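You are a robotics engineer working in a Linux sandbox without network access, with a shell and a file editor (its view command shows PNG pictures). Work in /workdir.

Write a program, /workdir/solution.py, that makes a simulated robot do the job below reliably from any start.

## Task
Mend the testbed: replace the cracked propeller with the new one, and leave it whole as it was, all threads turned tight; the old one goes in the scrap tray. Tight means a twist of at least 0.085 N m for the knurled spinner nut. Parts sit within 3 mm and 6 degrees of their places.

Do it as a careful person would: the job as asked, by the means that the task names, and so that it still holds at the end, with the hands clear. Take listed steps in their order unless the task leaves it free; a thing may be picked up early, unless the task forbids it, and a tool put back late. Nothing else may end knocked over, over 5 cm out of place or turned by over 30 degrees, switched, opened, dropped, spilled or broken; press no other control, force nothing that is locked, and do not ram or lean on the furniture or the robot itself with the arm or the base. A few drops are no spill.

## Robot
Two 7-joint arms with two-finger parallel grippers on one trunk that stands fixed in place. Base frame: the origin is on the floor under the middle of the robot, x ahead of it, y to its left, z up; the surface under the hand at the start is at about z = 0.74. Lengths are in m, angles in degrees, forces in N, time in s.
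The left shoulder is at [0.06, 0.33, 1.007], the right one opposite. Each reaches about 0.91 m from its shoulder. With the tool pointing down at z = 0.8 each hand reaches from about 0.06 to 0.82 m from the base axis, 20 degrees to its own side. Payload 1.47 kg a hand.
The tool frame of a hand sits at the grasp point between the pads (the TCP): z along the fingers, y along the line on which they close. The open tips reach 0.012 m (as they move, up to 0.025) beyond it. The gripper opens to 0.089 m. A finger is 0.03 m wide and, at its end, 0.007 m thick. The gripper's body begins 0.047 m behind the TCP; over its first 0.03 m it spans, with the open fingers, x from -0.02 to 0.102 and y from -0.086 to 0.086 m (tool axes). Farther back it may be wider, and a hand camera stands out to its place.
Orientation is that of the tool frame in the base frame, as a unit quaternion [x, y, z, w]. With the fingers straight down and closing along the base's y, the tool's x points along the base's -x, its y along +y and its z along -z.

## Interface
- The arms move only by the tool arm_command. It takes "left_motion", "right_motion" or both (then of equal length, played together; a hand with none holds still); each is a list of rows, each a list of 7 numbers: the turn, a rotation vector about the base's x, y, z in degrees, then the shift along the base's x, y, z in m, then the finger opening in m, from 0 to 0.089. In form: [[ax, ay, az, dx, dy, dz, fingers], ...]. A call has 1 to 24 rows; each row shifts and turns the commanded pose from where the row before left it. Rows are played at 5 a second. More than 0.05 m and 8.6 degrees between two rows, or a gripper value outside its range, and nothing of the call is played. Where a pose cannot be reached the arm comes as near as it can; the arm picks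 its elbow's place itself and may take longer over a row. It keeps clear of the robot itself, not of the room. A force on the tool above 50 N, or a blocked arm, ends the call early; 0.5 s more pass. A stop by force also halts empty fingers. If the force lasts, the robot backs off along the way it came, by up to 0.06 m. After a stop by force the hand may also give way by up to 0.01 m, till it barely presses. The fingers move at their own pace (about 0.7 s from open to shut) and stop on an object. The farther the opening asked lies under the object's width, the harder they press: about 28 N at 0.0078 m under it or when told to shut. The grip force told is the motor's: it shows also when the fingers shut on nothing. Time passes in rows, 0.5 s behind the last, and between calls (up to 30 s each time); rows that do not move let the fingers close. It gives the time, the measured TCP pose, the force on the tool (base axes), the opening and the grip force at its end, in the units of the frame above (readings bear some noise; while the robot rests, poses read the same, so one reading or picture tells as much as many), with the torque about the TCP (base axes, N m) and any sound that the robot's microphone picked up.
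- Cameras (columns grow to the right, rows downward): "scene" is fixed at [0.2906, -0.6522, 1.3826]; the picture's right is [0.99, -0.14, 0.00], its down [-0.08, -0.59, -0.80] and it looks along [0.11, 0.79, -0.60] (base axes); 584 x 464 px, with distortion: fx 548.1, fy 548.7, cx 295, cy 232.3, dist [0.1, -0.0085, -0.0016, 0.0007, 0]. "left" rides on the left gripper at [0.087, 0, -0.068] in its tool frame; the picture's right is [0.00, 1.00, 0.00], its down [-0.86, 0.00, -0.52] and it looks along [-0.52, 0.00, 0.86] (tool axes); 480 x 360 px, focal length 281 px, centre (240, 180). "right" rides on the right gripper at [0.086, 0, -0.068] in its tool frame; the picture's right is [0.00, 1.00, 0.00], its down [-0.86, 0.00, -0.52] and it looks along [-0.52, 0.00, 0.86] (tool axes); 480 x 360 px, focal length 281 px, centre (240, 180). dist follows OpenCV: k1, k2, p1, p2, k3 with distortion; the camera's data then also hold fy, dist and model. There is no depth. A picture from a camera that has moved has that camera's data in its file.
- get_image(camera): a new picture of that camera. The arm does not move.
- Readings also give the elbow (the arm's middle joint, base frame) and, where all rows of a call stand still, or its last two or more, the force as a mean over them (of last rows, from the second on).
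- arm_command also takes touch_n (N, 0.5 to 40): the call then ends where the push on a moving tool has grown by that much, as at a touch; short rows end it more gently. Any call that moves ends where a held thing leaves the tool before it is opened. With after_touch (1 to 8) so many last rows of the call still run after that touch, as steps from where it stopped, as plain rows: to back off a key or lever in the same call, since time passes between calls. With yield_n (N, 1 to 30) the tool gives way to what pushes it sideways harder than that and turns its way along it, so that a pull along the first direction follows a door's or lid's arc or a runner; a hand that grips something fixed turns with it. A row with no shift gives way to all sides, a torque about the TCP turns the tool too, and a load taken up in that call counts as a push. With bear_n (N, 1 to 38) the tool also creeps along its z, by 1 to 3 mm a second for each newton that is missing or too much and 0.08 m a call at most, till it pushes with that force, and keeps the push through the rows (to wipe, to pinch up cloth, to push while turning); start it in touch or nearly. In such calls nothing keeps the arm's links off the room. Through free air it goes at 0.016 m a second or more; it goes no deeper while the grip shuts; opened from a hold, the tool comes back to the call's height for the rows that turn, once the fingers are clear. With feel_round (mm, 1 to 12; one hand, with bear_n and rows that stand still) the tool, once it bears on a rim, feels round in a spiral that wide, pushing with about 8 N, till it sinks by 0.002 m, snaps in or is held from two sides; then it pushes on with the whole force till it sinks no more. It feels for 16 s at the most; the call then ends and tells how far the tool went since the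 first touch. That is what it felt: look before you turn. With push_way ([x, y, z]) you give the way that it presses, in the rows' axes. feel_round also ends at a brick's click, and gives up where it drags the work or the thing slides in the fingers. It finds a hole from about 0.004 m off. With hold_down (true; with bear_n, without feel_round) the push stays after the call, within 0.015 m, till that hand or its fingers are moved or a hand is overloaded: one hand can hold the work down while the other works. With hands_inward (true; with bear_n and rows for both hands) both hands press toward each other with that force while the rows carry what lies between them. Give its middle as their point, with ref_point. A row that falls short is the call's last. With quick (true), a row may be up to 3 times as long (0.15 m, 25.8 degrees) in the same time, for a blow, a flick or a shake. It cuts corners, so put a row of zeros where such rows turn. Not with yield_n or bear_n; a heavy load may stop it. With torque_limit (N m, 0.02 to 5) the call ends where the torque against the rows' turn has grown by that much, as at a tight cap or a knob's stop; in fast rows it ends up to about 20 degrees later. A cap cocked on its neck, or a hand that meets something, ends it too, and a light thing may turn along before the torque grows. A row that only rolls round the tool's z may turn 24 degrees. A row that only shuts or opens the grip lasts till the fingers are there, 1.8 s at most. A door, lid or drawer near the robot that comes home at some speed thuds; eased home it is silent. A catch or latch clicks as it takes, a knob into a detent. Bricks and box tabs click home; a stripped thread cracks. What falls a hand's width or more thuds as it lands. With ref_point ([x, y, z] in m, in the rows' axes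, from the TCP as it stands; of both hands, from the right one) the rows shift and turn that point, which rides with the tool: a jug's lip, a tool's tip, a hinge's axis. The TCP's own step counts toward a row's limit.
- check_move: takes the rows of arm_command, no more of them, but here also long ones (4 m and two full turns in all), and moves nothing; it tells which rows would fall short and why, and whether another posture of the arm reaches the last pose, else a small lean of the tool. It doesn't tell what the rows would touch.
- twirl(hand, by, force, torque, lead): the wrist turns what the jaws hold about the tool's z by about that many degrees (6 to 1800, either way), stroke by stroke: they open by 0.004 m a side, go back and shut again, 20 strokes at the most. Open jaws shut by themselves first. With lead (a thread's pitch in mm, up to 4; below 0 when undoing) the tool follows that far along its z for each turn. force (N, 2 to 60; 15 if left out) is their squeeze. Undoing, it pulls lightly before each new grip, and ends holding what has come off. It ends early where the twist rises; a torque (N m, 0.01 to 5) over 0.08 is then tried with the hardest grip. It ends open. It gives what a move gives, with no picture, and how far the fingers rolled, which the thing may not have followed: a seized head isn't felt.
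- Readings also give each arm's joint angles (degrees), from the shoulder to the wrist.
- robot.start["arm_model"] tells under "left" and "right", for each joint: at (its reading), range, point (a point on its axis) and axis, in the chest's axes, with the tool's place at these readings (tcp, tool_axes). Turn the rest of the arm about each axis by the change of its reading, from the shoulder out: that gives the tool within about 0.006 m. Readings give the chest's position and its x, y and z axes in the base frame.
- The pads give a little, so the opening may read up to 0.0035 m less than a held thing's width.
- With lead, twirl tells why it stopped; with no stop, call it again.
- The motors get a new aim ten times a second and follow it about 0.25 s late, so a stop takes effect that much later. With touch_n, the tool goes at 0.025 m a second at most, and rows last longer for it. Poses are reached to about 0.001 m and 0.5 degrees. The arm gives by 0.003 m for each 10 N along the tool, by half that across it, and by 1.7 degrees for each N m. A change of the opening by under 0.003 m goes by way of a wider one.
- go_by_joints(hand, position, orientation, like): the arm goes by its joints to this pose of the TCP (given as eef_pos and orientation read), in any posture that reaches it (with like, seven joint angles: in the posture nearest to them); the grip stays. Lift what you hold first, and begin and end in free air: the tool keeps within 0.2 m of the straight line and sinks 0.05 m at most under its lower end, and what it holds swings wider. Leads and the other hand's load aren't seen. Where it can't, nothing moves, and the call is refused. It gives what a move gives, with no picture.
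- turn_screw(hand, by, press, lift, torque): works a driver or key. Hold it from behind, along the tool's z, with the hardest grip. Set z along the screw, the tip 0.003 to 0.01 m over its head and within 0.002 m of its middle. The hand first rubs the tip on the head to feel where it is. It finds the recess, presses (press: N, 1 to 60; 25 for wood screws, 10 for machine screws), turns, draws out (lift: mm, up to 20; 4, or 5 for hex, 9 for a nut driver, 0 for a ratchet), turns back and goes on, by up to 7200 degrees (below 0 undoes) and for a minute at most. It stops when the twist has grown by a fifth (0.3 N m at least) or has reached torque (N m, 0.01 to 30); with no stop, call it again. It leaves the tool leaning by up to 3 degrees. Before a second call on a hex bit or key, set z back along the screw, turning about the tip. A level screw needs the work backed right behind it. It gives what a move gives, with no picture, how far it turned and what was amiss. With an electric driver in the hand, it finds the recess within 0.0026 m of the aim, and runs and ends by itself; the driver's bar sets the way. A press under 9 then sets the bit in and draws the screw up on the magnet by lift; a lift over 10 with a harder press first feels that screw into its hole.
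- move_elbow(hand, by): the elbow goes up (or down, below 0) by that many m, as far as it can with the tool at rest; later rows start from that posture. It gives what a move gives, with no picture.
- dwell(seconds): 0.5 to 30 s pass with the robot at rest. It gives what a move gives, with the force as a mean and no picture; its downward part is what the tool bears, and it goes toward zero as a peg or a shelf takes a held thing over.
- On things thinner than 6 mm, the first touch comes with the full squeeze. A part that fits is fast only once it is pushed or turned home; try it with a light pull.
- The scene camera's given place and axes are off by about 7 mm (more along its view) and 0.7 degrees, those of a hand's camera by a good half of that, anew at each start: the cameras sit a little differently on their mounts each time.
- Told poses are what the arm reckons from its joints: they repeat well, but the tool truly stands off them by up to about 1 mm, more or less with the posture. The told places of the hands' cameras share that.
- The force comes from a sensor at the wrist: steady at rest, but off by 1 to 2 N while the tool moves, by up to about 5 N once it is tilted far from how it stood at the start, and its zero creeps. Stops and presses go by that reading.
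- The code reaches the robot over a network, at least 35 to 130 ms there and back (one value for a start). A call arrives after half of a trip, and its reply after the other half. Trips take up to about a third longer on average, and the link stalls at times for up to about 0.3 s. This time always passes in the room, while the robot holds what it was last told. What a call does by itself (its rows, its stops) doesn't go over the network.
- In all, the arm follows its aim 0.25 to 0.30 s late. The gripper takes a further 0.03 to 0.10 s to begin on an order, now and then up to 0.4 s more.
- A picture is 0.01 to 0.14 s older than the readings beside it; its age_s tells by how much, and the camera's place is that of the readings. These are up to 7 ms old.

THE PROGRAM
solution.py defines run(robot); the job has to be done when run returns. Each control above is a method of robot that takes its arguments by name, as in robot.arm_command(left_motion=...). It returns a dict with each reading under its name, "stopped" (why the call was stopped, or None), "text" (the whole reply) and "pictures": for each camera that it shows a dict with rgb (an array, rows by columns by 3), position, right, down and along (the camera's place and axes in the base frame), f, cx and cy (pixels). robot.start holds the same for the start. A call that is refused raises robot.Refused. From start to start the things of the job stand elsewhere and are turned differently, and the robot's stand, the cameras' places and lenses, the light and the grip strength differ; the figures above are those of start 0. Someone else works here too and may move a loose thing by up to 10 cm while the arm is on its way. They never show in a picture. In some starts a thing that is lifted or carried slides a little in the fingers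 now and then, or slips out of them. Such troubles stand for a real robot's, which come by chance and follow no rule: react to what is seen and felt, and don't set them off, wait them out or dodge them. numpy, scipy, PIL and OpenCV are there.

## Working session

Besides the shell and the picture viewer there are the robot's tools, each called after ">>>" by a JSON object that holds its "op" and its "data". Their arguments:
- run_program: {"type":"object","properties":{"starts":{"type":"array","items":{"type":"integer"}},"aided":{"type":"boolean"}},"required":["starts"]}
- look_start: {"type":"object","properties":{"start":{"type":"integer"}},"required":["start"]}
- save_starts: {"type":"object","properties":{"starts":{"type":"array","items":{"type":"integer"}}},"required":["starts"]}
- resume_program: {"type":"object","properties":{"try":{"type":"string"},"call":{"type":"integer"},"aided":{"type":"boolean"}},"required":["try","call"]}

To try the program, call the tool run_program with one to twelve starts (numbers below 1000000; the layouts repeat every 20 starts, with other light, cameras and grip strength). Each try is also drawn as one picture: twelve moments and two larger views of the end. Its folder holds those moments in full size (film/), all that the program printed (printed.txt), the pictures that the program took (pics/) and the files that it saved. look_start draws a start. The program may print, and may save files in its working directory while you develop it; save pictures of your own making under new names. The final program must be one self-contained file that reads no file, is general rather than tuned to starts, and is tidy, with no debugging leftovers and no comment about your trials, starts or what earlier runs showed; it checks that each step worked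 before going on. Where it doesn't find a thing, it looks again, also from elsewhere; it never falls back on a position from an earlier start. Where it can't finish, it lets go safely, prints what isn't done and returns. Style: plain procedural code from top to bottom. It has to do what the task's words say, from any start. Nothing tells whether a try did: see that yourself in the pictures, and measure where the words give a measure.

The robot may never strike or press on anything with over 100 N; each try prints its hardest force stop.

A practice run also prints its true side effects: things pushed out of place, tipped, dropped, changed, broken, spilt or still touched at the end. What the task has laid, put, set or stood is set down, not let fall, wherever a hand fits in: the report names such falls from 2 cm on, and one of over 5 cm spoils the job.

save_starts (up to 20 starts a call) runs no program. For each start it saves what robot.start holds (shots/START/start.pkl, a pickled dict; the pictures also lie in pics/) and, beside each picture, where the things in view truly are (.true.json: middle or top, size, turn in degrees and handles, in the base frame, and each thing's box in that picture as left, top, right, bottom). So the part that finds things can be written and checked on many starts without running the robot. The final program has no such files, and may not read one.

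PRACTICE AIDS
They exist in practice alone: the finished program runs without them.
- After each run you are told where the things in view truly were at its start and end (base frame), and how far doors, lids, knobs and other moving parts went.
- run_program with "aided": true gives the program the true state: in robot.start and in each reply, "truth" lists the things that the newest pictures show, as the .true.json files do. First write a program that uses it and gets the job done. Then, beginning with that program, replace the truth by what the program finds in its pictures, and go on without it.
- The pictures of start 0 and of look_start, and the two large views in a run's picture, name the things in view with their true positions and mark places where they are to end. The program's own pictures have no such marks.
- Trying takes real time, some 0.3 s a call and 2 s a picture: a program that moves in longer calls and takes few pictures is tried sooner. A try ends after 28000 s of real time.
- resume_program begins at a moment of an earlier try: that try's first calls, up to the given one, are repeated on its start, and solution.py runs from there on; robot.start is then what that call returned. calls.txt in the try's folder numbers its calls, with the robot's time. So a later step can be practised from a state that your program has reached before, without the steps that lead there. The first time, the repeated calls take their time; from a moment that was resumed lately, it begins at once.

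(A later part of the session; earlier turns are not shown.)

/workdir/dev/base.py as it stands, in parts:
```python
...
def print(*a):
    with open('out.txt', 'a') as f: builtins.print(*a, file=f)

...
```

```bash
cd /workdir && ls && cat dev/base.py && cat dev/aided.py && ls runs runs/018_start1
```

```text
dev
pics
runs
shots
solution.py
start0
import pickle
import numpy as np
import cv2
from scipy.spatial.transform import Rotation as Rot

DOWN = Rot.from_quat([0, 1, 0, 0])
S = {}
import builtins
def print(*a):
    with open('out.txt', 'a') as f: builtins.print(*a, file=f)

def note(r):
    S['r'] = r
    return r

def pose(hand):
    r = S['r']
    return np.array(r[hand + '_eef_pos']), Rot.from_quat(r[hand + '_orientation'])

def ori(yaw=0, pitch=0):
    return Rot.from_euler('z', yaw, degrees=True) * Rot.from_euler('y', -pitch, degrees=True) * DOWN

AIM = {}
def sync(hand):
    AIM[hand] = pose(hand)

def goto(robot, hand, pos, R=None, grip=None, step=0.04, turn=8.0, **kw):
    if hand not in AIM: sync(hand)
    p, Q = AIM[hand]
    if grip is not None:
        S[hand] = grip
    g = S.get(hand, 0.089)
    R = Q if R is None else R
    d = np.array(pos) - p
    rv = (R * Q.inv()).as_rotvec(degrees=True)
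    sign = 1 if hand == 'left' else -1
    j7 = S['r'][hand + '_joint angles'][6] + sign * rv[2]
    if abs(j7 + 30) > 180:
        a = rv[2] - sign * 360 * np.sign(j7 + 30)
        k = int(np.ceil(abs(a) / 20))
        note(robot.arm_command(**{hand + '_motion': [[0, 0, float(a / k), 0, 0, 0, g]] * k}))
        Q = Rot.from_euler('z', a, degrees=True) * Q
        rv = (R * Q.inv()).as_rotvec(degrees=True)
    n = max(1, int(np.ceil(max(np.linalg.norm(d) / step, np.linalg.norm(rv) / turn))))
    rows = [[*map(float, rv / n), *map(float, d / n), g]] * n
    while rows:
        r = note(robot.arm_command(**{hand + '_motion': rows[:24]}, **kw))
        rows = rows[24:]
        if r['stopped']:
            if 'touch_n' not in kw: raise RuntimeError(r['stopped'])
            m = pose(hand)[0]
            AIM[hand] = (p + d * ((m - p) @ d) / (d @ d), R)
            return r
    AIM[hand] = (np.array(pos, float), R)
    m, M = pose(hand)
    if np.linalg.norm(m - pos) > 0.004 or (M * R.inv()).magnitude() > 0.04:
        raise RuntimeError('short ' + r['text'])
    return r

def V(x, y, z): return np.array([x, y, z], float)

def snap(robot, cam, name):
    r = robot.get_image(camera=cam)
    p = dict(r['pictures'][cam])
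    for k in S['r']:
        if k.startswith(('left_', 'right_')):
            p[k] = S['r'][k]
    pickle.dump(p, open(name + '.pkl', 'wb'))
    cv2.imwrite(name + '.png', p['rgb'][..., ::-1])
    return p

def look_from(robot, hand, target, dist, yaw, pitch):
    R = ori(yaw, pitch)
    cam = np.array(target) - dist * R.apply([-0.517, 0, 0.856])
    return goto(robot, hand, cam - R.apply([0.087, 0, -0.068]), R)

def truth(r, name):
    for t in r['truth']:
        if t['name'] == name:
            return t

def show(tag, hand, r=None):
    r = r or S['r']
    extra = [l for l in r['text'].split('\n') if not l.startswith(('left_', 'right_', 'chest', 'clock', 'left joints', 'right joints'))]
    print(tag, 't', r['clock'], r[hand + '_eef_pos'], 'F', r[hand + '_ft_force'], 'T', r[hand + '_ft_torque'], 'w', r[hand + '_grip_width'], r[hand + '_grasp_force'], [e.replace('the force on the tool changed by as much as was asked; the commanded pose now lies on the row\'s line, as far along as the tool got','touch') for e in extra])

def grip(robot, hand, g):
    S[hand] = g
    return note(robot.arm_command(**{hand + '_motion': [[0, 0, 0, 0, 0, 0, g]]}))

def tr(*names):
    for n in names:
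        t = truth(S['r'], n)
        print('    ', n, t and (t['centre'], t['yaw'], t['tilt']))

def trn(robot, cam, *names):
    T = robot.get_image(camera=cam)['truth']
    print('     ', [(t['name'], t.get('centre'), t.get('yaw'), t.get('tilt')) for t in T if any(n in t['name'] for n in names)])

LOG = []
class Rec:
    def __init__(self, robot): self.robot = robot; self.start = robot.start; self.Refused = robot.Refused
    def __getattr__(self, name):
        def call(**kw):
            r = getattr(self.robot, name)(**kw)
            LOG.append((name, kw, {k: v for k, v in r.items() if k != 'pictures'}, S.get('tag')))
            S['truth'] = {**S.get('truth', {}), **{t['name']: t for t in r.get('truth', [])}}
            return r
        return call

def T(name):
    t = S['truth'][name]
    return np.array(t['centre']), t['yaw']

def shot(robot, h, name):
    S['tag'] = name
    p = snap(robot, h, name)
    p['truth'] = S['truth']
    pickle.dump(p, open(name + '.pkl', 'wb'))

def at(p, z): return V(p[0], p[1], z)

def check(h, name, tag):
    p, R = pose(h)
    t = S['truth'][name]
    rel = R.inv().apply(np.array(t['centre']) - p) * 1000
    yaw = (R * DOWN.inv()).as_euler('zyx', degrees=True)[0]
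    print(tag, S['r']['clock'], np.round(rel, 1), 'yaw', round((t['yaw'] - yaw + 90) % 180 - 90, 1), 'tilt', t['tilt'], 'w', S['r'][h + '_grip_width'], S['r'][h + '_grasp_force'])

def lower(robot, h, p, z0, z1, R=None):
    goto(robot, h, at(p, z0), R)
    goto(robot, h, at(p, z1), touch_n=3, step=0.0015)

def feel(robot, h):
    note(robot.arm_command(**{h + '_motion': [[0, 0, 0, 0, 0, 0, S[h]]] * 2}, bear_n=5, feel_round=4))
    show('  feel', h)
    sync(h)

def pick(robot, h, name, tag, z, opening, yaw=0, squeeze=0.0):
    for k in range(3):
        p, a = T(name)
        R = ori(a if yaw is None else yaw, 0)
        goto(robot, h, at(p, max(z + 0.06, 0.87)), R, opening)
        shot(robot, h, tag + '_above')
        q, a = T(name)
        if np.linalg.norm(q - p) > 0.003:
            print('MOVED', name, p, q)
            continue
        goto(robot, h, at(p, z + 0.03))
        shot(robot, h, tag + '_near')
        q, a = T(name)
        if np.linalg.norm(q - p) > 0.003:
            print('MOVED late', name, p, q)
            goto(robot, h, at(p, 0.9))
            continue
        break
    goto(robot, h, at(p, z))
    shot(robot, h, tag + '_open')
    grip(robot, h, squeeze)
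    shot(robot, h, tag + '_held')
    check(h, name, tag + ' held')
    return p

def job(robot):
    note(robot.start)
    S['truth'] = {t['name']: t for t in robot.start['truth']}
    c = at(T('wire guard')[0], 0)
    L, Rt = 'left', 'right'
    goto(robot, Rt, V(0.36, -0.2, 1.08), ori(0, 0))
    shot(robot, Rt, 'r_survey')
    goto(robot, Rt, V(0.33, -0.36, 1.05), ori(0, 0))
    goto(robot, L, c + V(-0.03, 0.2, 1.0), ori(0, 0))
    shot(robot, L, 'l_survey')
    goto(robot, L, c + V(-0.08, 0.2, 0.85))
    shot(robot, L, 'l_fing89')
    grip(robot, L, 0.03)
    shot(robot, L, 'l_fing30')
    goto(robot, L, c + V(-0.03, 0.2, 0.96))
    pick(robot, L, 'wire guard', 'guard', 0.881, 0.05)
    goto(robot, L, c + V(0, 0, 0.90), step=0.005)
    goto(robot, L, c + V(0, 0, 0.95))
    shot(robot, L, 'guard_up'); check(L, 'wire guard', 'up')
    lower(robot, L, c + V(-0.04, 0.205, 0), 0.95, 0.949)
    lower(robot, L, c + V(-0.04, 0.205, 0), 0.84, 0.82)
    check(L, 'wire guard', 'down')
    grip(robot, L, 0.05)
    goto(robot, L, c + V(-0.04, 0.205, 0.92))
    pick(robot, L, 'knurled spinner nut', 'nut', 0.8465, 0.035, 0, 0.009)
    for k in range(6):
        r = note(robot.twirl(hand=L, by=-1800, force=20, lead=-0.8))
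        show('tw', L)
        if r['stopped'] and 'come off' in r['stopped']: break
    sync(L)
    goto(robot, L, c + V(0, 0, 0.875), step=0.005)
    goto(robot, L, c + V(0, 0, 0.875), ori(0, 0))
    shot(robot, L, 'nut_up'); check(L, 'knurled spinner nut', 'up')
    n = c + V(-0.135, 0.04, 0)
    goto(robot, L, at(n, 0.875))
    lower(robot, L, n, 0.778, 0.755)
    check(L, 'knurled spinner nut', 'down')
    grip(robot, L, 0.03)
    goto(robot, L, at(n, 0.875))
    pick(robot, L, 'thick washer', 'washer', 0.8378, 0.03, 0, 0.009)
    goto(robot, L, c + V(0, 0, 0.868), step=0.005)
    shot(robot, L, 'washer_up'); check(L, 'thick washer', 'up')
    n = c + V(-0.052, 0, 0)
    goto(robot, L, at(n, 0.868))
    lower(robot, L, n, 0.786, 0.765)
    check(L, 'thick washer', 'down')
    grip(robot, L, 0.03)
    goto(robot, L, at(n, 0.90))
    goto(robot, L, V(0.33, 0.38, 1.05))

    p, a = T('scrap tray')
    goto(robot, Rt, at(p, 0.97), ori(-90, 0))
    shot(robot, Rt, 'r_tray')
    goto(robot, Rt, at(p, 0.97), grip=0.03)
    pick(robot, Rt, 'cracked propeller', 'old', 0.8285, 0.032, -90, 0.004)
    goto(robot, Rt, c + V(0, 0, 0.87), step=0.005)
    shot(robot, Rt, 'old_up'); check(Rt, 'cracked propeller', 'up')
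    for k in range(3):
        p, a = T('scrap tray')
        a = (a + 180) % 180 - 180
        goto(robot, Rt, at(p, 0.87), ori(a, 0))
        shot(robot, Rt, 'old_over')
        if np.linalg.norm(T('scrap tray')[0] - p) < 0.004: break
        print('MOVED tray')
    lower(robot, Rt, p, 0.78, 0.76)
    check(Rt, 'cracked propeller', 'down')
    grip(robot, Rt, 0.03)
    goto(robot, Rt, at(p, 0.9))
    shot(robot, Rt, 'old_laid')
    p = pick(robot, Rt, 'new propeller', 'new', 0.7785, 0.035, None, 0.004)
    goto(robot, Rt, at(p, 0.79), step=0.004)
    goto(robot, Rt, at(p, 0.87))
    shot(robot, Rt, 'new_up'); check(Rt, 'new propeller', 'up')
    goto(robot, Rt, c + V(0, 0, 0.87), ori(-90, 0))
    goto(robot, Rt, c + V(0, 0, 0.858))
    shot(robot, Rt, 'new_over'); check(Rt, 'new propeller', 'over')
    p, a = T('new propeller')
    goto(robot, Rt, at(AIM[Rt][0] + c - p, 0.858), ori(-180 - a, 0))
    lower(robot, Rt, AIM[Rt][0], 0.857, 0.82)
    if pose(Rt)[0][2] > 0.832: feel(robot, Rt)
    check(Rt, 'new propeller', 'seated')
    grip(robot, Rt, 0.03)
    goto(robot, Rt, c + V(0, 0, 0.87))
    shot(robot, Rt, 'new_on')
    goto(robot, Rt, V(0.33, -0.36, 1.05), ori(0, 0))

    p = pick(robot, L, 'thick washer', 'washer2', 0.7772, 0.03, 0, 0.009)
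    goto(robot, L, at(p, 0.865))
    goto(robot, L, c + V(0, 0, 0.86))
    shot(robot, L, 'washer_over'); check(L, 'thick washer', 'over')
    lower(robot, L, AIM[L][0] + c - T('thick washer')[0], 0.858, 0.83)
    if pose(L)[0][2] > 0.841: feel(robot, L)
    grip(robot, L, 0.03)
    goto(robot, L, c + V(0, 0, 0.87))
    shot(robot, L, 'washer_on')
    p = pick(robot, L, 'knurled spinner nut', 'nut2', 0.7675, 0.03, 0, 0.009)
    goto(robot, L, at(p, 0.865))
    goto(robot, L, c + V(0, 0, 0.86))
    shot(robot, L, 'nut_over'); check(L, 'knurled spinner nut', 'over')
    lower(robot, L, AIM[L][0] + c - T('knurled spinner nut')[0], 0.858, 0.84)
    show('nut touch', L)
    feel(robot, L)
    for k in range(5):
        r = note(robot.twirl(hand=L, by=1800, force=20, lead=0.8, torque=0.15))
        show('tw', L)
        if r['stopped']: break
    sync(L)
    goto(robot, L, c + V(0, 0, 0.88), grip=0.03)
    goto(robot, L, c + V(0, 0, 0.88), ori(0, 0))
    shot(robot, L, 'nut_on')
    goto(robot, L, c + V(0, 0, 0.92))
    p = pick(robot, L, 'wire guard', 'guard2', 0.829, 0.05)
    goto(robot, L, at(p, 0.95))
    goto(robot, L, c + V(0, 0, 0.95))
    goto(robot, L, c + V(0, 0, 0.90))
    shot(robot, L, 'guard_over'); check(L, 'wire guard', 'over')
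    p, a = T('wire guard')
    lower(robot, L, AIM[L][0] + c - p, 0.898, 0.872, ori(-90 - a, 0))
    if pose(L)[0][2] > 0.884: feel(robot, L)
    grip(robot, L, 0.05)
    goto(robot, L, c + V(0, 0, 0.94))
    shot(robot, L, 'guard_on')
    goto(robot, L, V(0.33, 0.38, 1.05), ori(0, 0))

def run(robot):
    robot = Rec(robot)
    try:
        job(robot)
    except RuntimeError as e:
        print('FAILED', S.get('tag'), [l for l in str(e).split('\n') if not l.startswith(('left_', 'right_', 'chest'))])
        for k in range(3):
            robot.dwell(seconds=1)
        shot(robot, 'left', 'fail_l'); shot(robot, 'right', 'fail_r')
    pickle.dump(LOG, open('log.pkl', 'wb'))
runs:
002_start0
003_start0
004_start0
005_start0
006_start0
007_start0
008_start0
009_start0
010_start0
011_start0
012_start0
013_start0
014_start0
015_start0
016_start1
016_start3
017_start3
018_start1
018_start12
018_start18
018_start3
018_start7
018_start8

runs/018_start1:
calls.txt
film
film.png
guard2_above.pkl
guard2_above.png
guard2_held.pkl
guard2_held.png
guard2_near.pkl
guard2_near.png
guard2_open.pkl
guard2_open.png
guard_above.pkl
guard_above.png
guard_held.pkl
guard_held.png
guard_near.pkl
guard_near.png
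guard_on.pkl
guard_on.png
guard_open.pkl
guard_open.png
guard_over.pkl
guard_over.png
guard_up.pkl
guard_up.png
l_fing30.pkl
l_fing30.png
l_fing89.pkl
l_fing89.png
l_survey.pkl
l_survey.png
log.pkl
new_above.pkl
new_above.png
new_held.pkl
new_held.png
new_near.pkl
new_near.png
new_on.pkl
new_on.png
new_open.pkl
new_open.png
new_over.pkl
new_over.png
new_up.pkl
new_up.png
nut2_above.pkl
nut2_above.png
nut2_held.pkl
nut2_held.png
nut2_near.pkl
nut2_near.png
nut2_open.pkl
nut2_open.png
nut_above.pkl
nut_above.png
nut_held.pkl
nut_held.png
nut_near.pkl
nut_near.png
nut_on.pkl
nut_on.png
nut_open.pkl
nut_open.png
nut_over.pkl
nut_over.png
nut_up.pkl
nut_up.png
old_above.pkl
old_above.png
old_held.pkl
old_held.png
old_laid.pkl
old_laid.png
old_near.pkl
old_near.png
old_open.pkl
old_open.png
old_over.pkl
old_over.png
old_up.pkl
old_up.png
out.txt
pics
printed.txt
r_survey.pkl
r_survey.png
r_tray.pkl
r_tray.png
solution.py
washer2_above.pkl
washer2_above.png
washer2_held.pkl
washer2_held.png
washer2_near.pkl
washer2_near.png
washer2_open.pkl
washer2_open.png
washer_above.pkl
washer_above.png
washer_held.pkl
washer_held.png
washer_near.pkl
washer_near.png
washer_on.pkl
washer_on.png
washer_open.pkl
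washer_open.png
washer_over.pkl
washer_over.png
washer_up.pkl
washer_up.png
```

```bash
cd /workdir && cat dev/mont.py && R=runs/018_start1 && python3 dev/mont.py /tmp/m1.png 4 1 1 $R/{r_survey,l_survey,l_fing89,l_fing30,guard_above,guard_near,guard_held,guard_up,nut_above,nut_near,nut_held,nut_up}.png && python3 dev/mont.py /tmp/m2.png 4 1 1 $R/{washer_above,washer_near,washer_up,r_tray,old_above,old_near,old_up,old_laid,new_above,new_near,new_over,new_on}.png && python3 dev/mont.py /tmp/m3.png 4 1 1 $R/{washer2_above,washer2_near,washer_over,washer_on,nut2_above,nut2_near,nut_over,nut_on,guard2_above,guard2_near,guard_over,guard_on}.png
```

```text
import sys, cv2, numpy as np
# usage: mont.py out cols scale rot files...
out, cols, sc, rot = sys.argv[1], int(sys.argv[2]), float(sys.argv[3]), int(sys.argv[4])
ims=[]
for f in sys.argv[5:]:
    i=cv2.imread(f)
    if rot: i=i[::-1,::-1]
    i=cv2.resize(i,None,fx=sc,fy=sc,interpolation=cv2.INTER_CUBIC)
    if ims and i.shape!=ims[0].shape: i=cv2.resize(i,ims[0].shape[1::-1])
    cv2.putText(i,f.split('/')[-1],(4,14),0,0.45,(0,255,255),1)
    ims.append(i)
while len(ims)%cols: ims.append(np.zeros_like(ims[0]))
cv2.imwrite(out,np.vstack([np.hstack(ims[k:k+cols]) for k in range(0,len(ims),cols)]))
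```

View /tmp/m1.png

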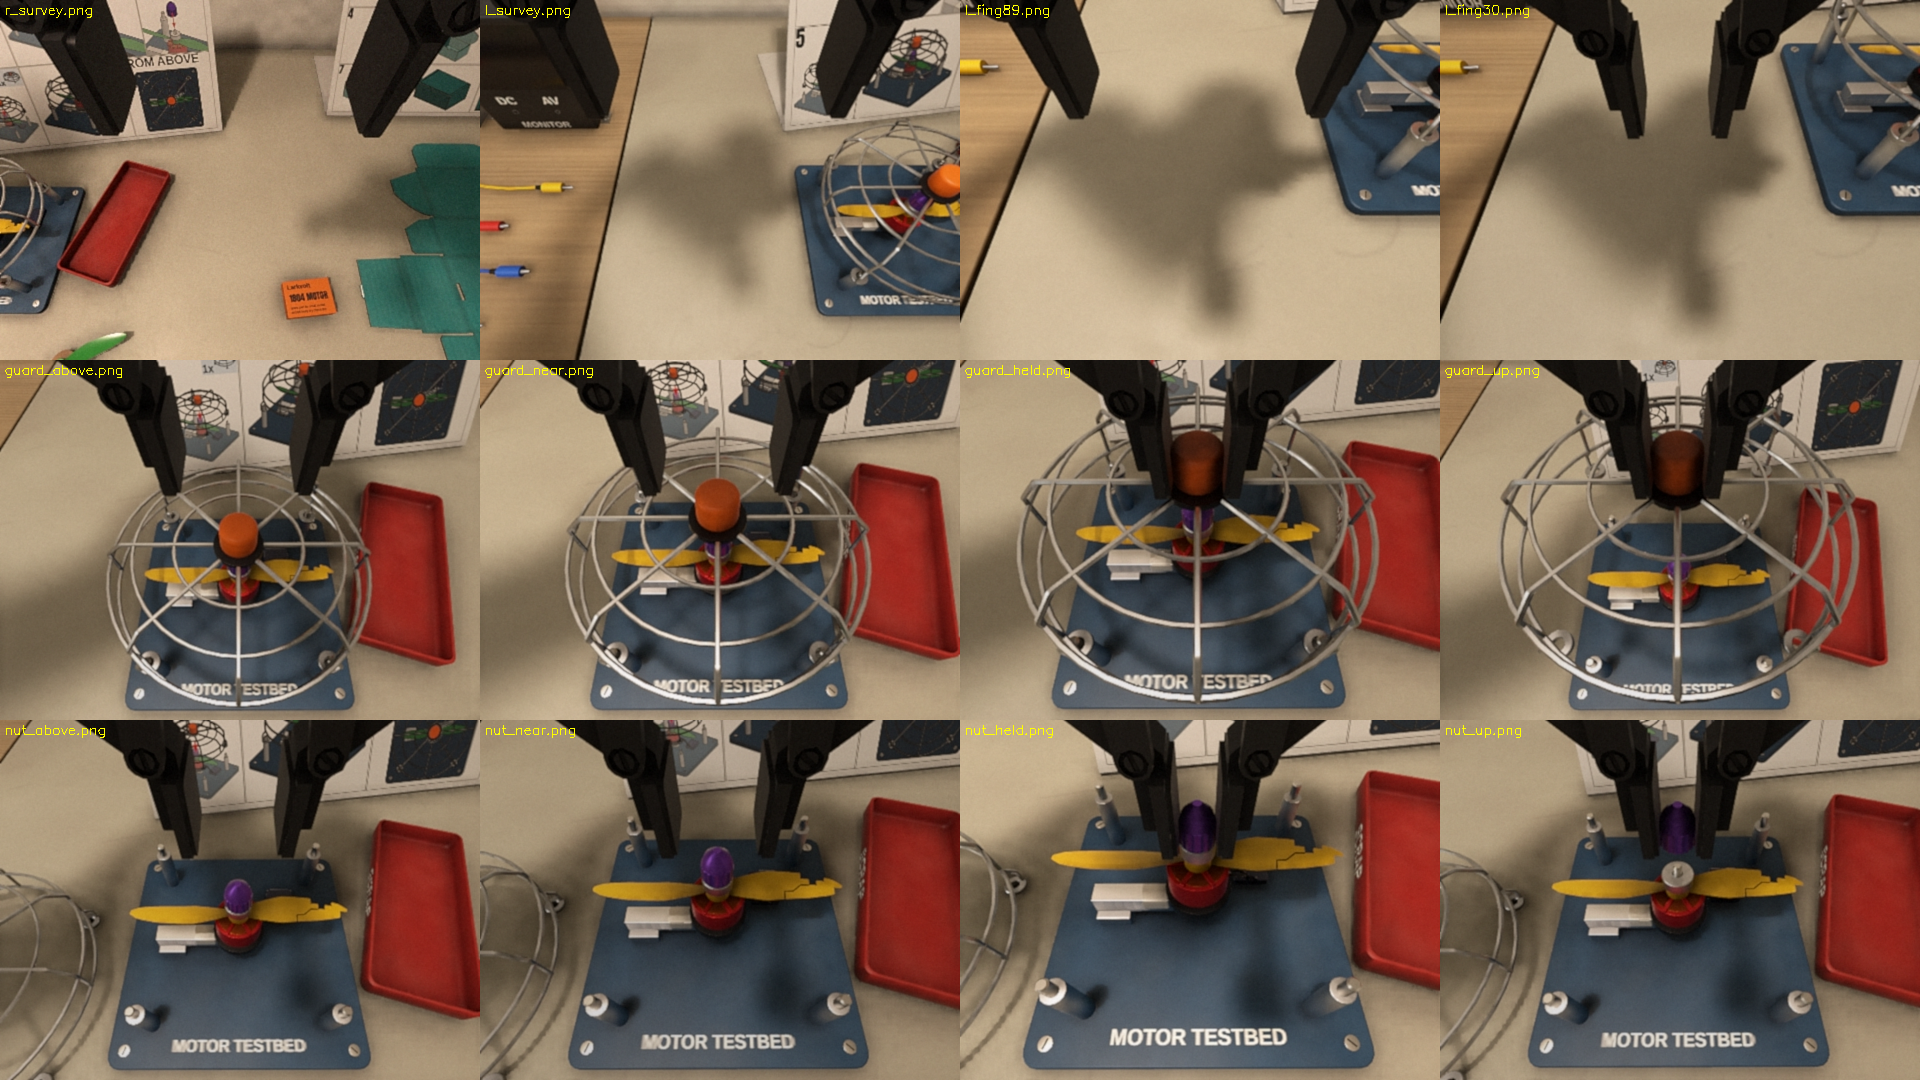

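View /tmp/m2.png

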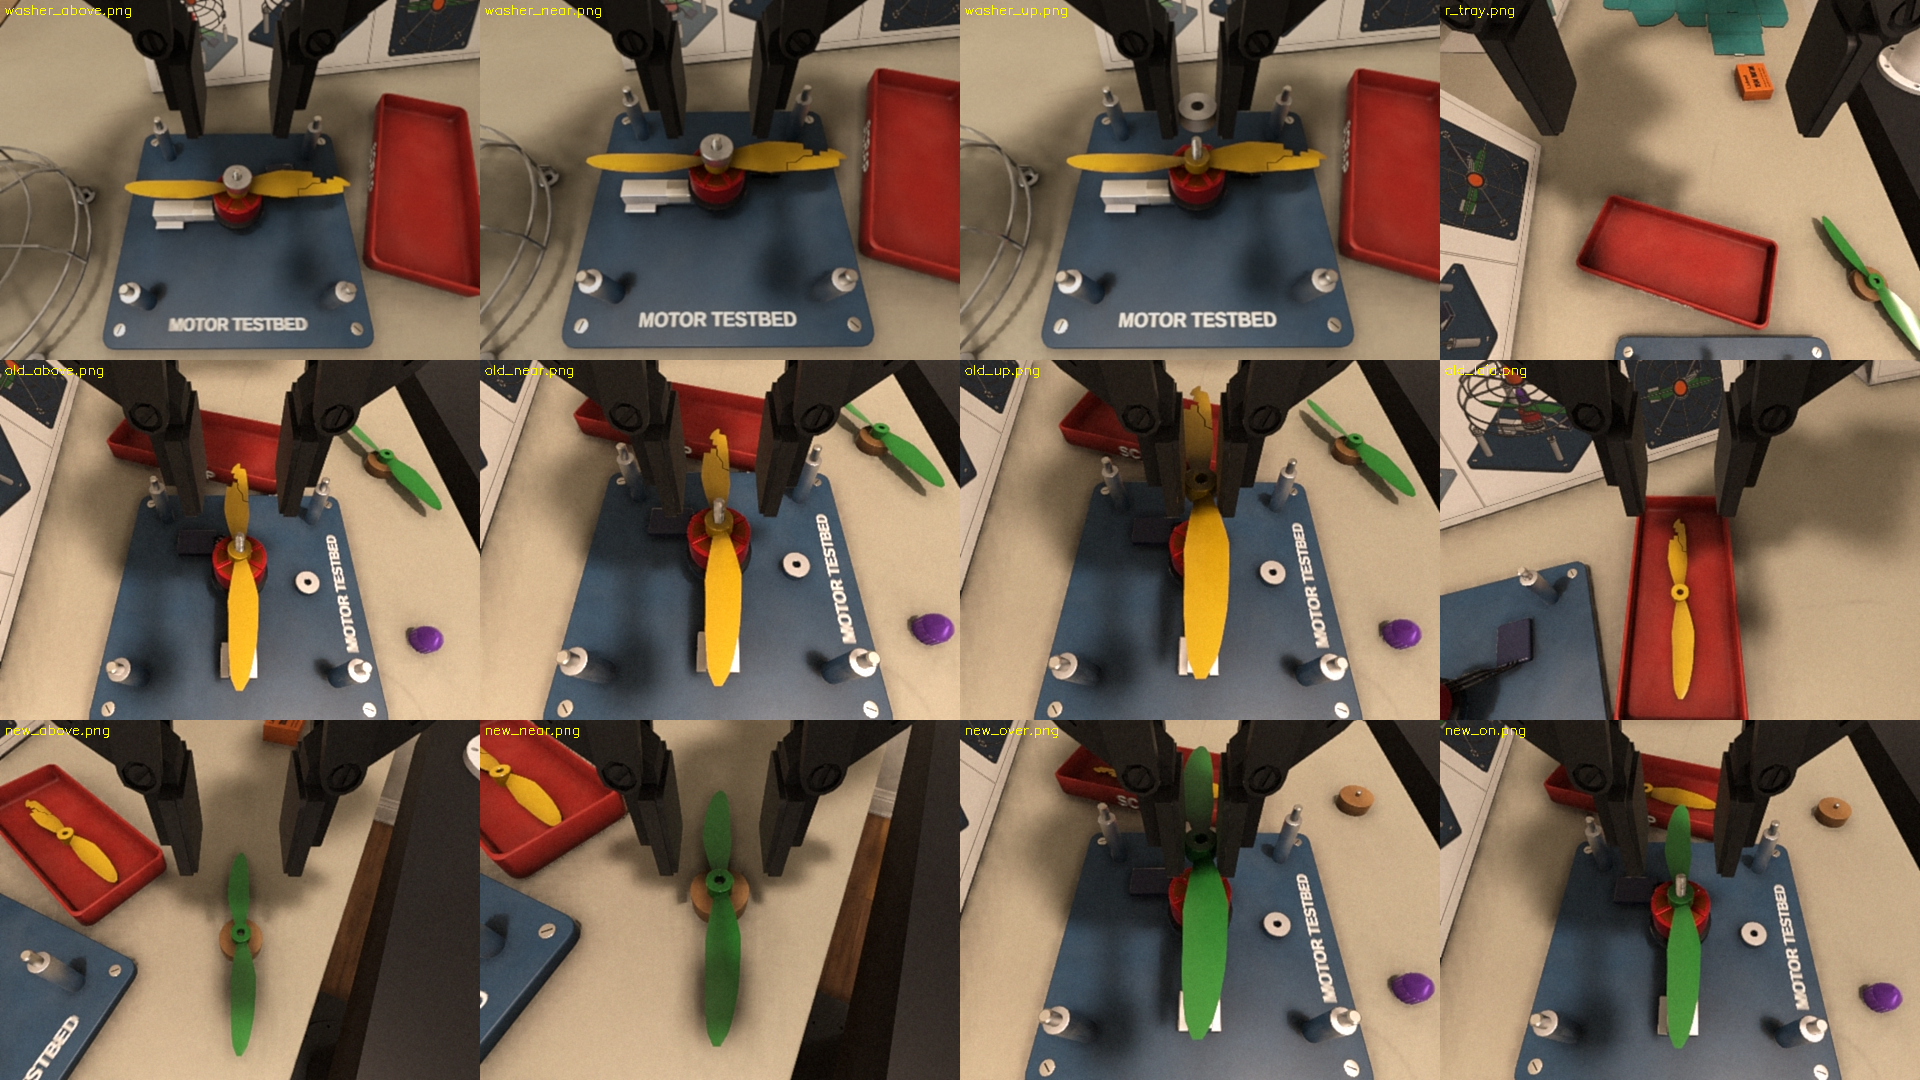

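View /tmp/m3.png

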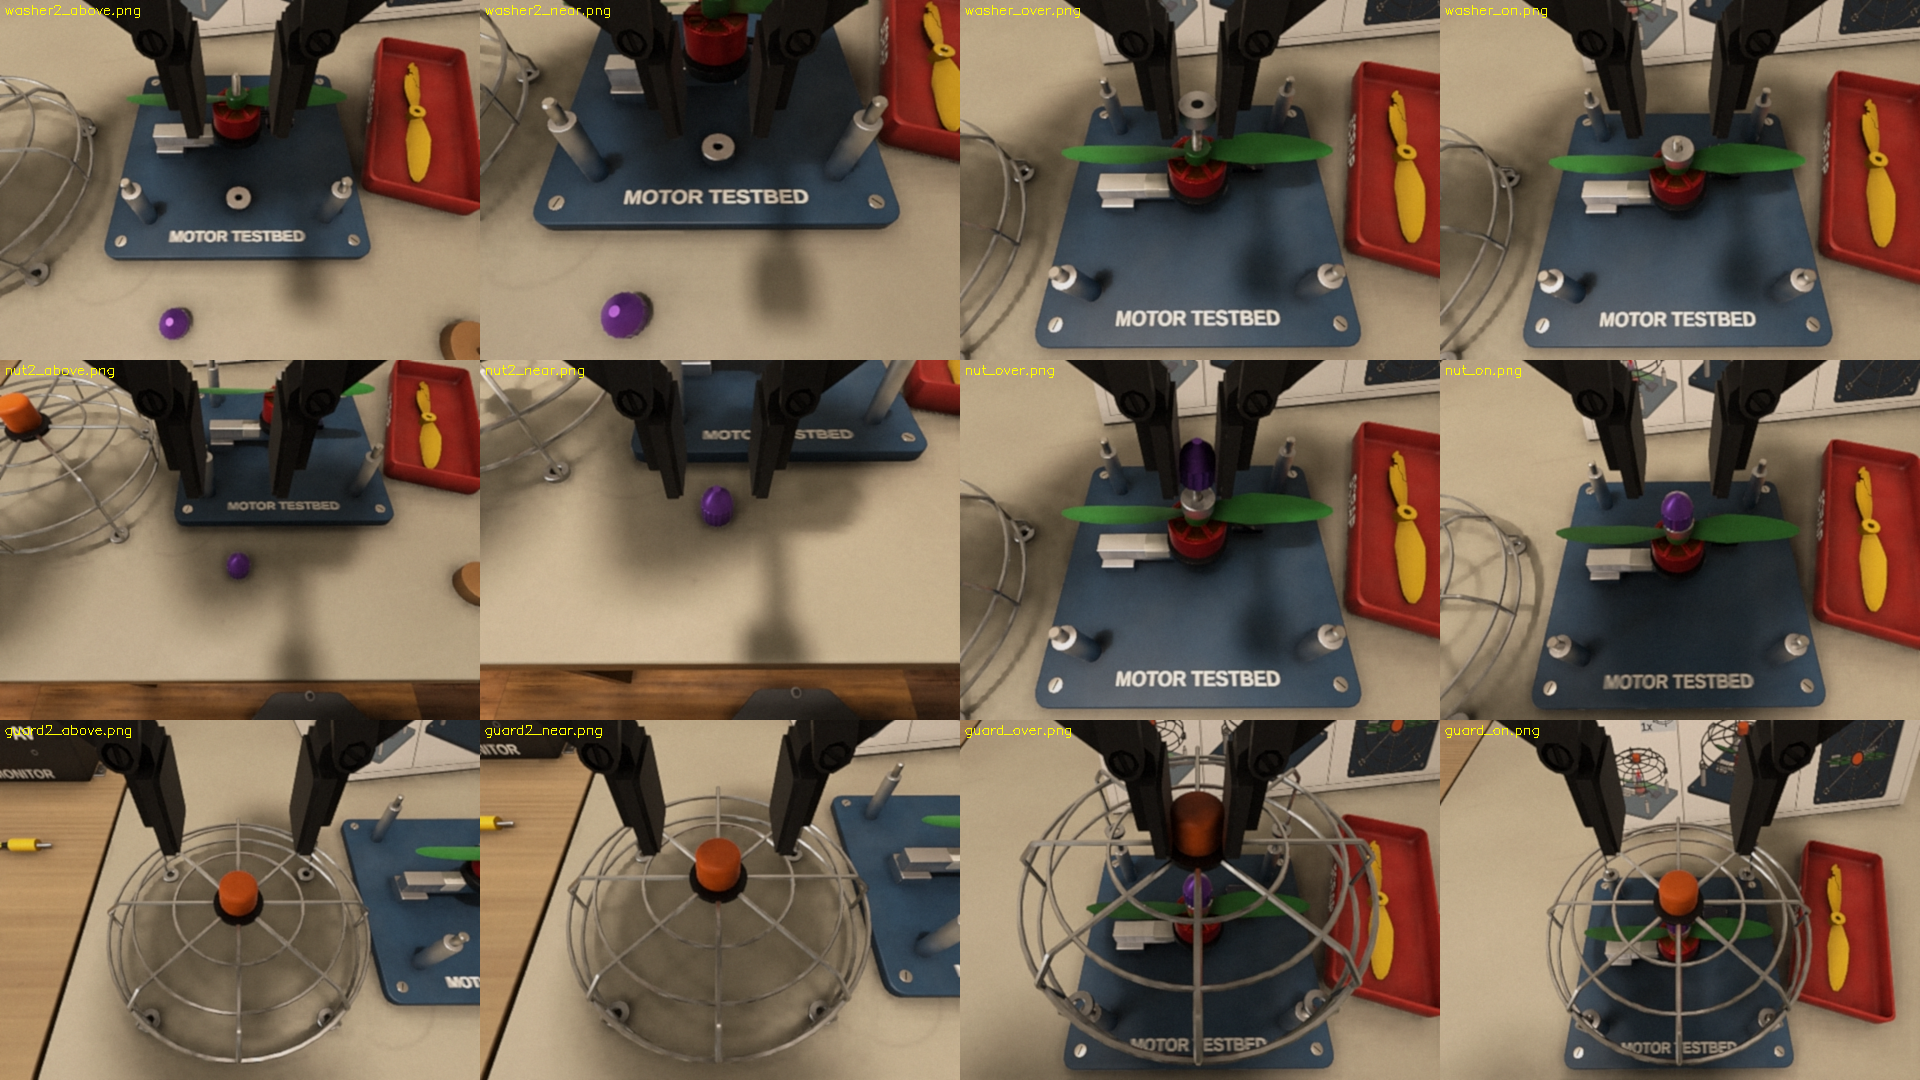

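```bash
cd /workdir && ls shots/3/pics && python3 dev/mont.py /tmp/m1.png 5 0.8 1 $(for i in $(seq 0 19); do ls shots/$i/pics/*right.png; done) && python3 - <<'E'
import json,glob,pickle
for s in range(20):
    T={}
    for f in glob.glob(f'shots/{s}/pics/*.true.json'):
        d=json.load(open(f))
        d=d if isinstance(d,list) else d.get('things',d)
        for t in d: T[t['name']]=t
    if s==1:
        for t in T.values(): print({k:v for k,v in t.items() if k!='box'})
    print(s,[(n[:7],T[n].get('centre'),T[n].get('yaw')) for n in T if n in('wire guard','new propeller','scrap tray')])
E
```

```text
000_left.json
000_left.png
000_left.true.json
000_right.json
000_right.png
000_right.true.json
000_scene.json
000_scene.png
000_scene.true.json
0 [('new pro', [0.355, -0.116, 0.756], -57.0), ('wire gu', [0.463, 0.1, 0.833], -90.0), ('scrap t', [0.498, -0.13, 0.751], -90.0)]
{'name': 'new propeller', 'centre': [0.262, 0.008, 0.756], 'size': [0.152, 0.021, 0.009], 'yaw': -65.0, 'tilt': 0, 'foot_top_z': [0.752, 0.761]}
{'name': 'thick washer', 'centre': [0.413, 0.15, 0.815], 'size': [0.018, 0.018, 0.008], 'yaw': -90.0, 'tilt': 0, 'foot_top_z': [0.811, 0.819]}
{'name': 'wire guard', 'centre': [0.413, 0.15, 0.833], 'size': [0.188, 0.188, 0.082], 'yaw': -90.0, 'tilt': 0, 'foot_top_z': [0.792, 0.874]}
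{'name': 'knurled spinner nut', 'centre': [0.413, 0.15, 0.83], 'size': [0.018, 0.018, 0.022], 'yaw': -90.0, 'tilt': 0, 'foot_top_z': [0.819, 0.841]}
{'name': 'cracked propeller', 'centre': [0.413, 0.15, 0.806], 'size': [0.152, 0.021, 0.009], 'yaw': -90.0, 'tilt': 0, 'foot_top_z': [0.802, 0.811]}
{'name': 'scrap', 'top': [0.452, -0.017, 0.744], 'size': [0.184, 0.079], 'yaw': 163.0}
{'name': 'scrap tray', 'centre': [0.452, -0.017, 0.751], 'size': [0.19, 0.085, 0.022], 'yaw': 163.0, 'tilt': 0, 'foot_top_z': [0.74, 0.762]}
{'name': 'testbed leaflet', 'centre': [0.699, 0.056, 0.873], 'size': [0.42, 0.193, 0.265], 'yaw': -82.0, 'tilt': 0, 'foot_top_z': [0.74, 1.005]}
{'name': 'propeller block', 'centre': [0.262, 0.008, 0.748], 'size': [0.032, 0.032, 0.017], 'yaw': -65.0, 'tilt': 0, 'foot_top_z': [0.74, 0.757]}
1 [('new pro', [0.262, 0.008, 0.756], -65.0), ('wire gu', [0.413, 0.15, 0.833], -90.0), ('scrap t', [0.452, -0.017, 0.751], 163.0)]
2 [('new pro', [0.396, -0.163, 0.756], -106.0), ('wire gu', [0.463, 0.05, 0.833], -90.0), ('scrap t', [0.498, -0.18, 0.751], -90.0)]
3 [('new pro', [0.327, -0.001, 0.756], -102.0), ('wire gu', [0.413, 0.2, 0.833], -90.0), ('scrap t', [0.448, -0.03, 0.751], -90.0)]
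4 [('new pro', [0.28, -0.133, 0.756], -87.0), ('wire gu', [0.413, 0.05, 0.833], -90.0), ('scrap t', [0.446, -0.097, 0.751], 4.0)]
5 [('new pro', [0.396, -0.169, 0.756], -123.0), ('wire gu', [0.513, 0.05, 0.833], -90.0), ('scrap t', [0.548, -0.18, 0.751], -90.0)]
6 [('new pro', [0.377, -0.058, 0.756], -110.0), ('wire gu', [0.513, 0.15, 0.833], -90.0), ('scrap t', [0.548, -0.08, 0.751], -90.0)]
7 [('new pro', [0.257, -0.208, 0.756], -98.0), ('wire gu', [0.413, 0.0, 0.833], -90.0), ('scrap t', [0.404, -0.219, 0.751], -99.0)]
8 [('new pro', [0.356, -0.112, 0.756], -74.0), ('wire gu', [0.413, 0.1, 0.833], -90.0), ('scrap t', [0.448, -0.13, 0.751], -90.0)]
9 [('new pro', [0.436, -0.151, 0.756], -110.0), ('wire gu', [0.513, 0.1, 0.833], -90.0), ('scrap t', [0.548, -0.13, 0.751], -90.0)]
10 [('new pro', [0.312, -0.153, 0.756], -102.0), ('wire gu', [0.413, 0.1, 0.833], -90.0), ('scrap t', [0.425, -0.119, 0.751], -80.0)]
11 [('new pro', [0.409, -0.209, 0.756], -79.0), ('wire gu', [0.513, 0.05, 0.833], -90.0), ('scrap t', [0.548, -0.18, 0.751], -90.0)]
12 [('new pro', [0.36, -0.041, 0.756], -82.0), ('wire gu', [0.513, 0.05, 0.833], -90.0), ('scrap t', [0.548, -0.18, 0.751], -90.0)]
13 [('new pro', [0.266, -0.04, 0.756], -118.0), ('wire gu', [0.413, 0.15, 0.833], -90.0), ('scrap t', [0.448, -0.08, 0.751], -90.0)]
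14 [('new pro', [0.244, -0.087, 0.756], -97.0), ('wire gu', [0.413, 0.1, 0.833], -90.0), ('scrap t', [0.448, -0.13, 0.751], -90.0)]
15 [('new pro', [0.394, -0.09, 0.756], -73.0), ('wire gu', [0.463, 0.15, 0.833], -90.0), ('scrap t', [0.498, -0.08, 0.751], -90.0)]
16 [('new pro', [0.334, -0.216, 0.756], -84.0), ('wire gu', [0.413, 0.0, 0.833], -90.0), ('scrap t', [0.448, -0.23, 0.751], -90.0)]
17 [('new pro', [0.346, 0.055, 0.756], -103.0), ('wire gu', [0.513, 0.15, 0.833], -90.0), ('scrap t', [0.548, -0.08, 0.751], -90.0)]
18 [('new pro', [0.454, -0.136, 0.756], -121.0), ('wire gu', [0.563, 0.1, 0.833], -90.0), ('scrap t', [0.598, -0.13, 0.751], -90.0)]
19 [('new pro', [0.344, -0.111, 0.756], -107.0), ('wire gu', [0.463, 0.1, 0.833], -90.0), ('scrap t', [0.466, -0.133, 0.751], 110.0)]
```

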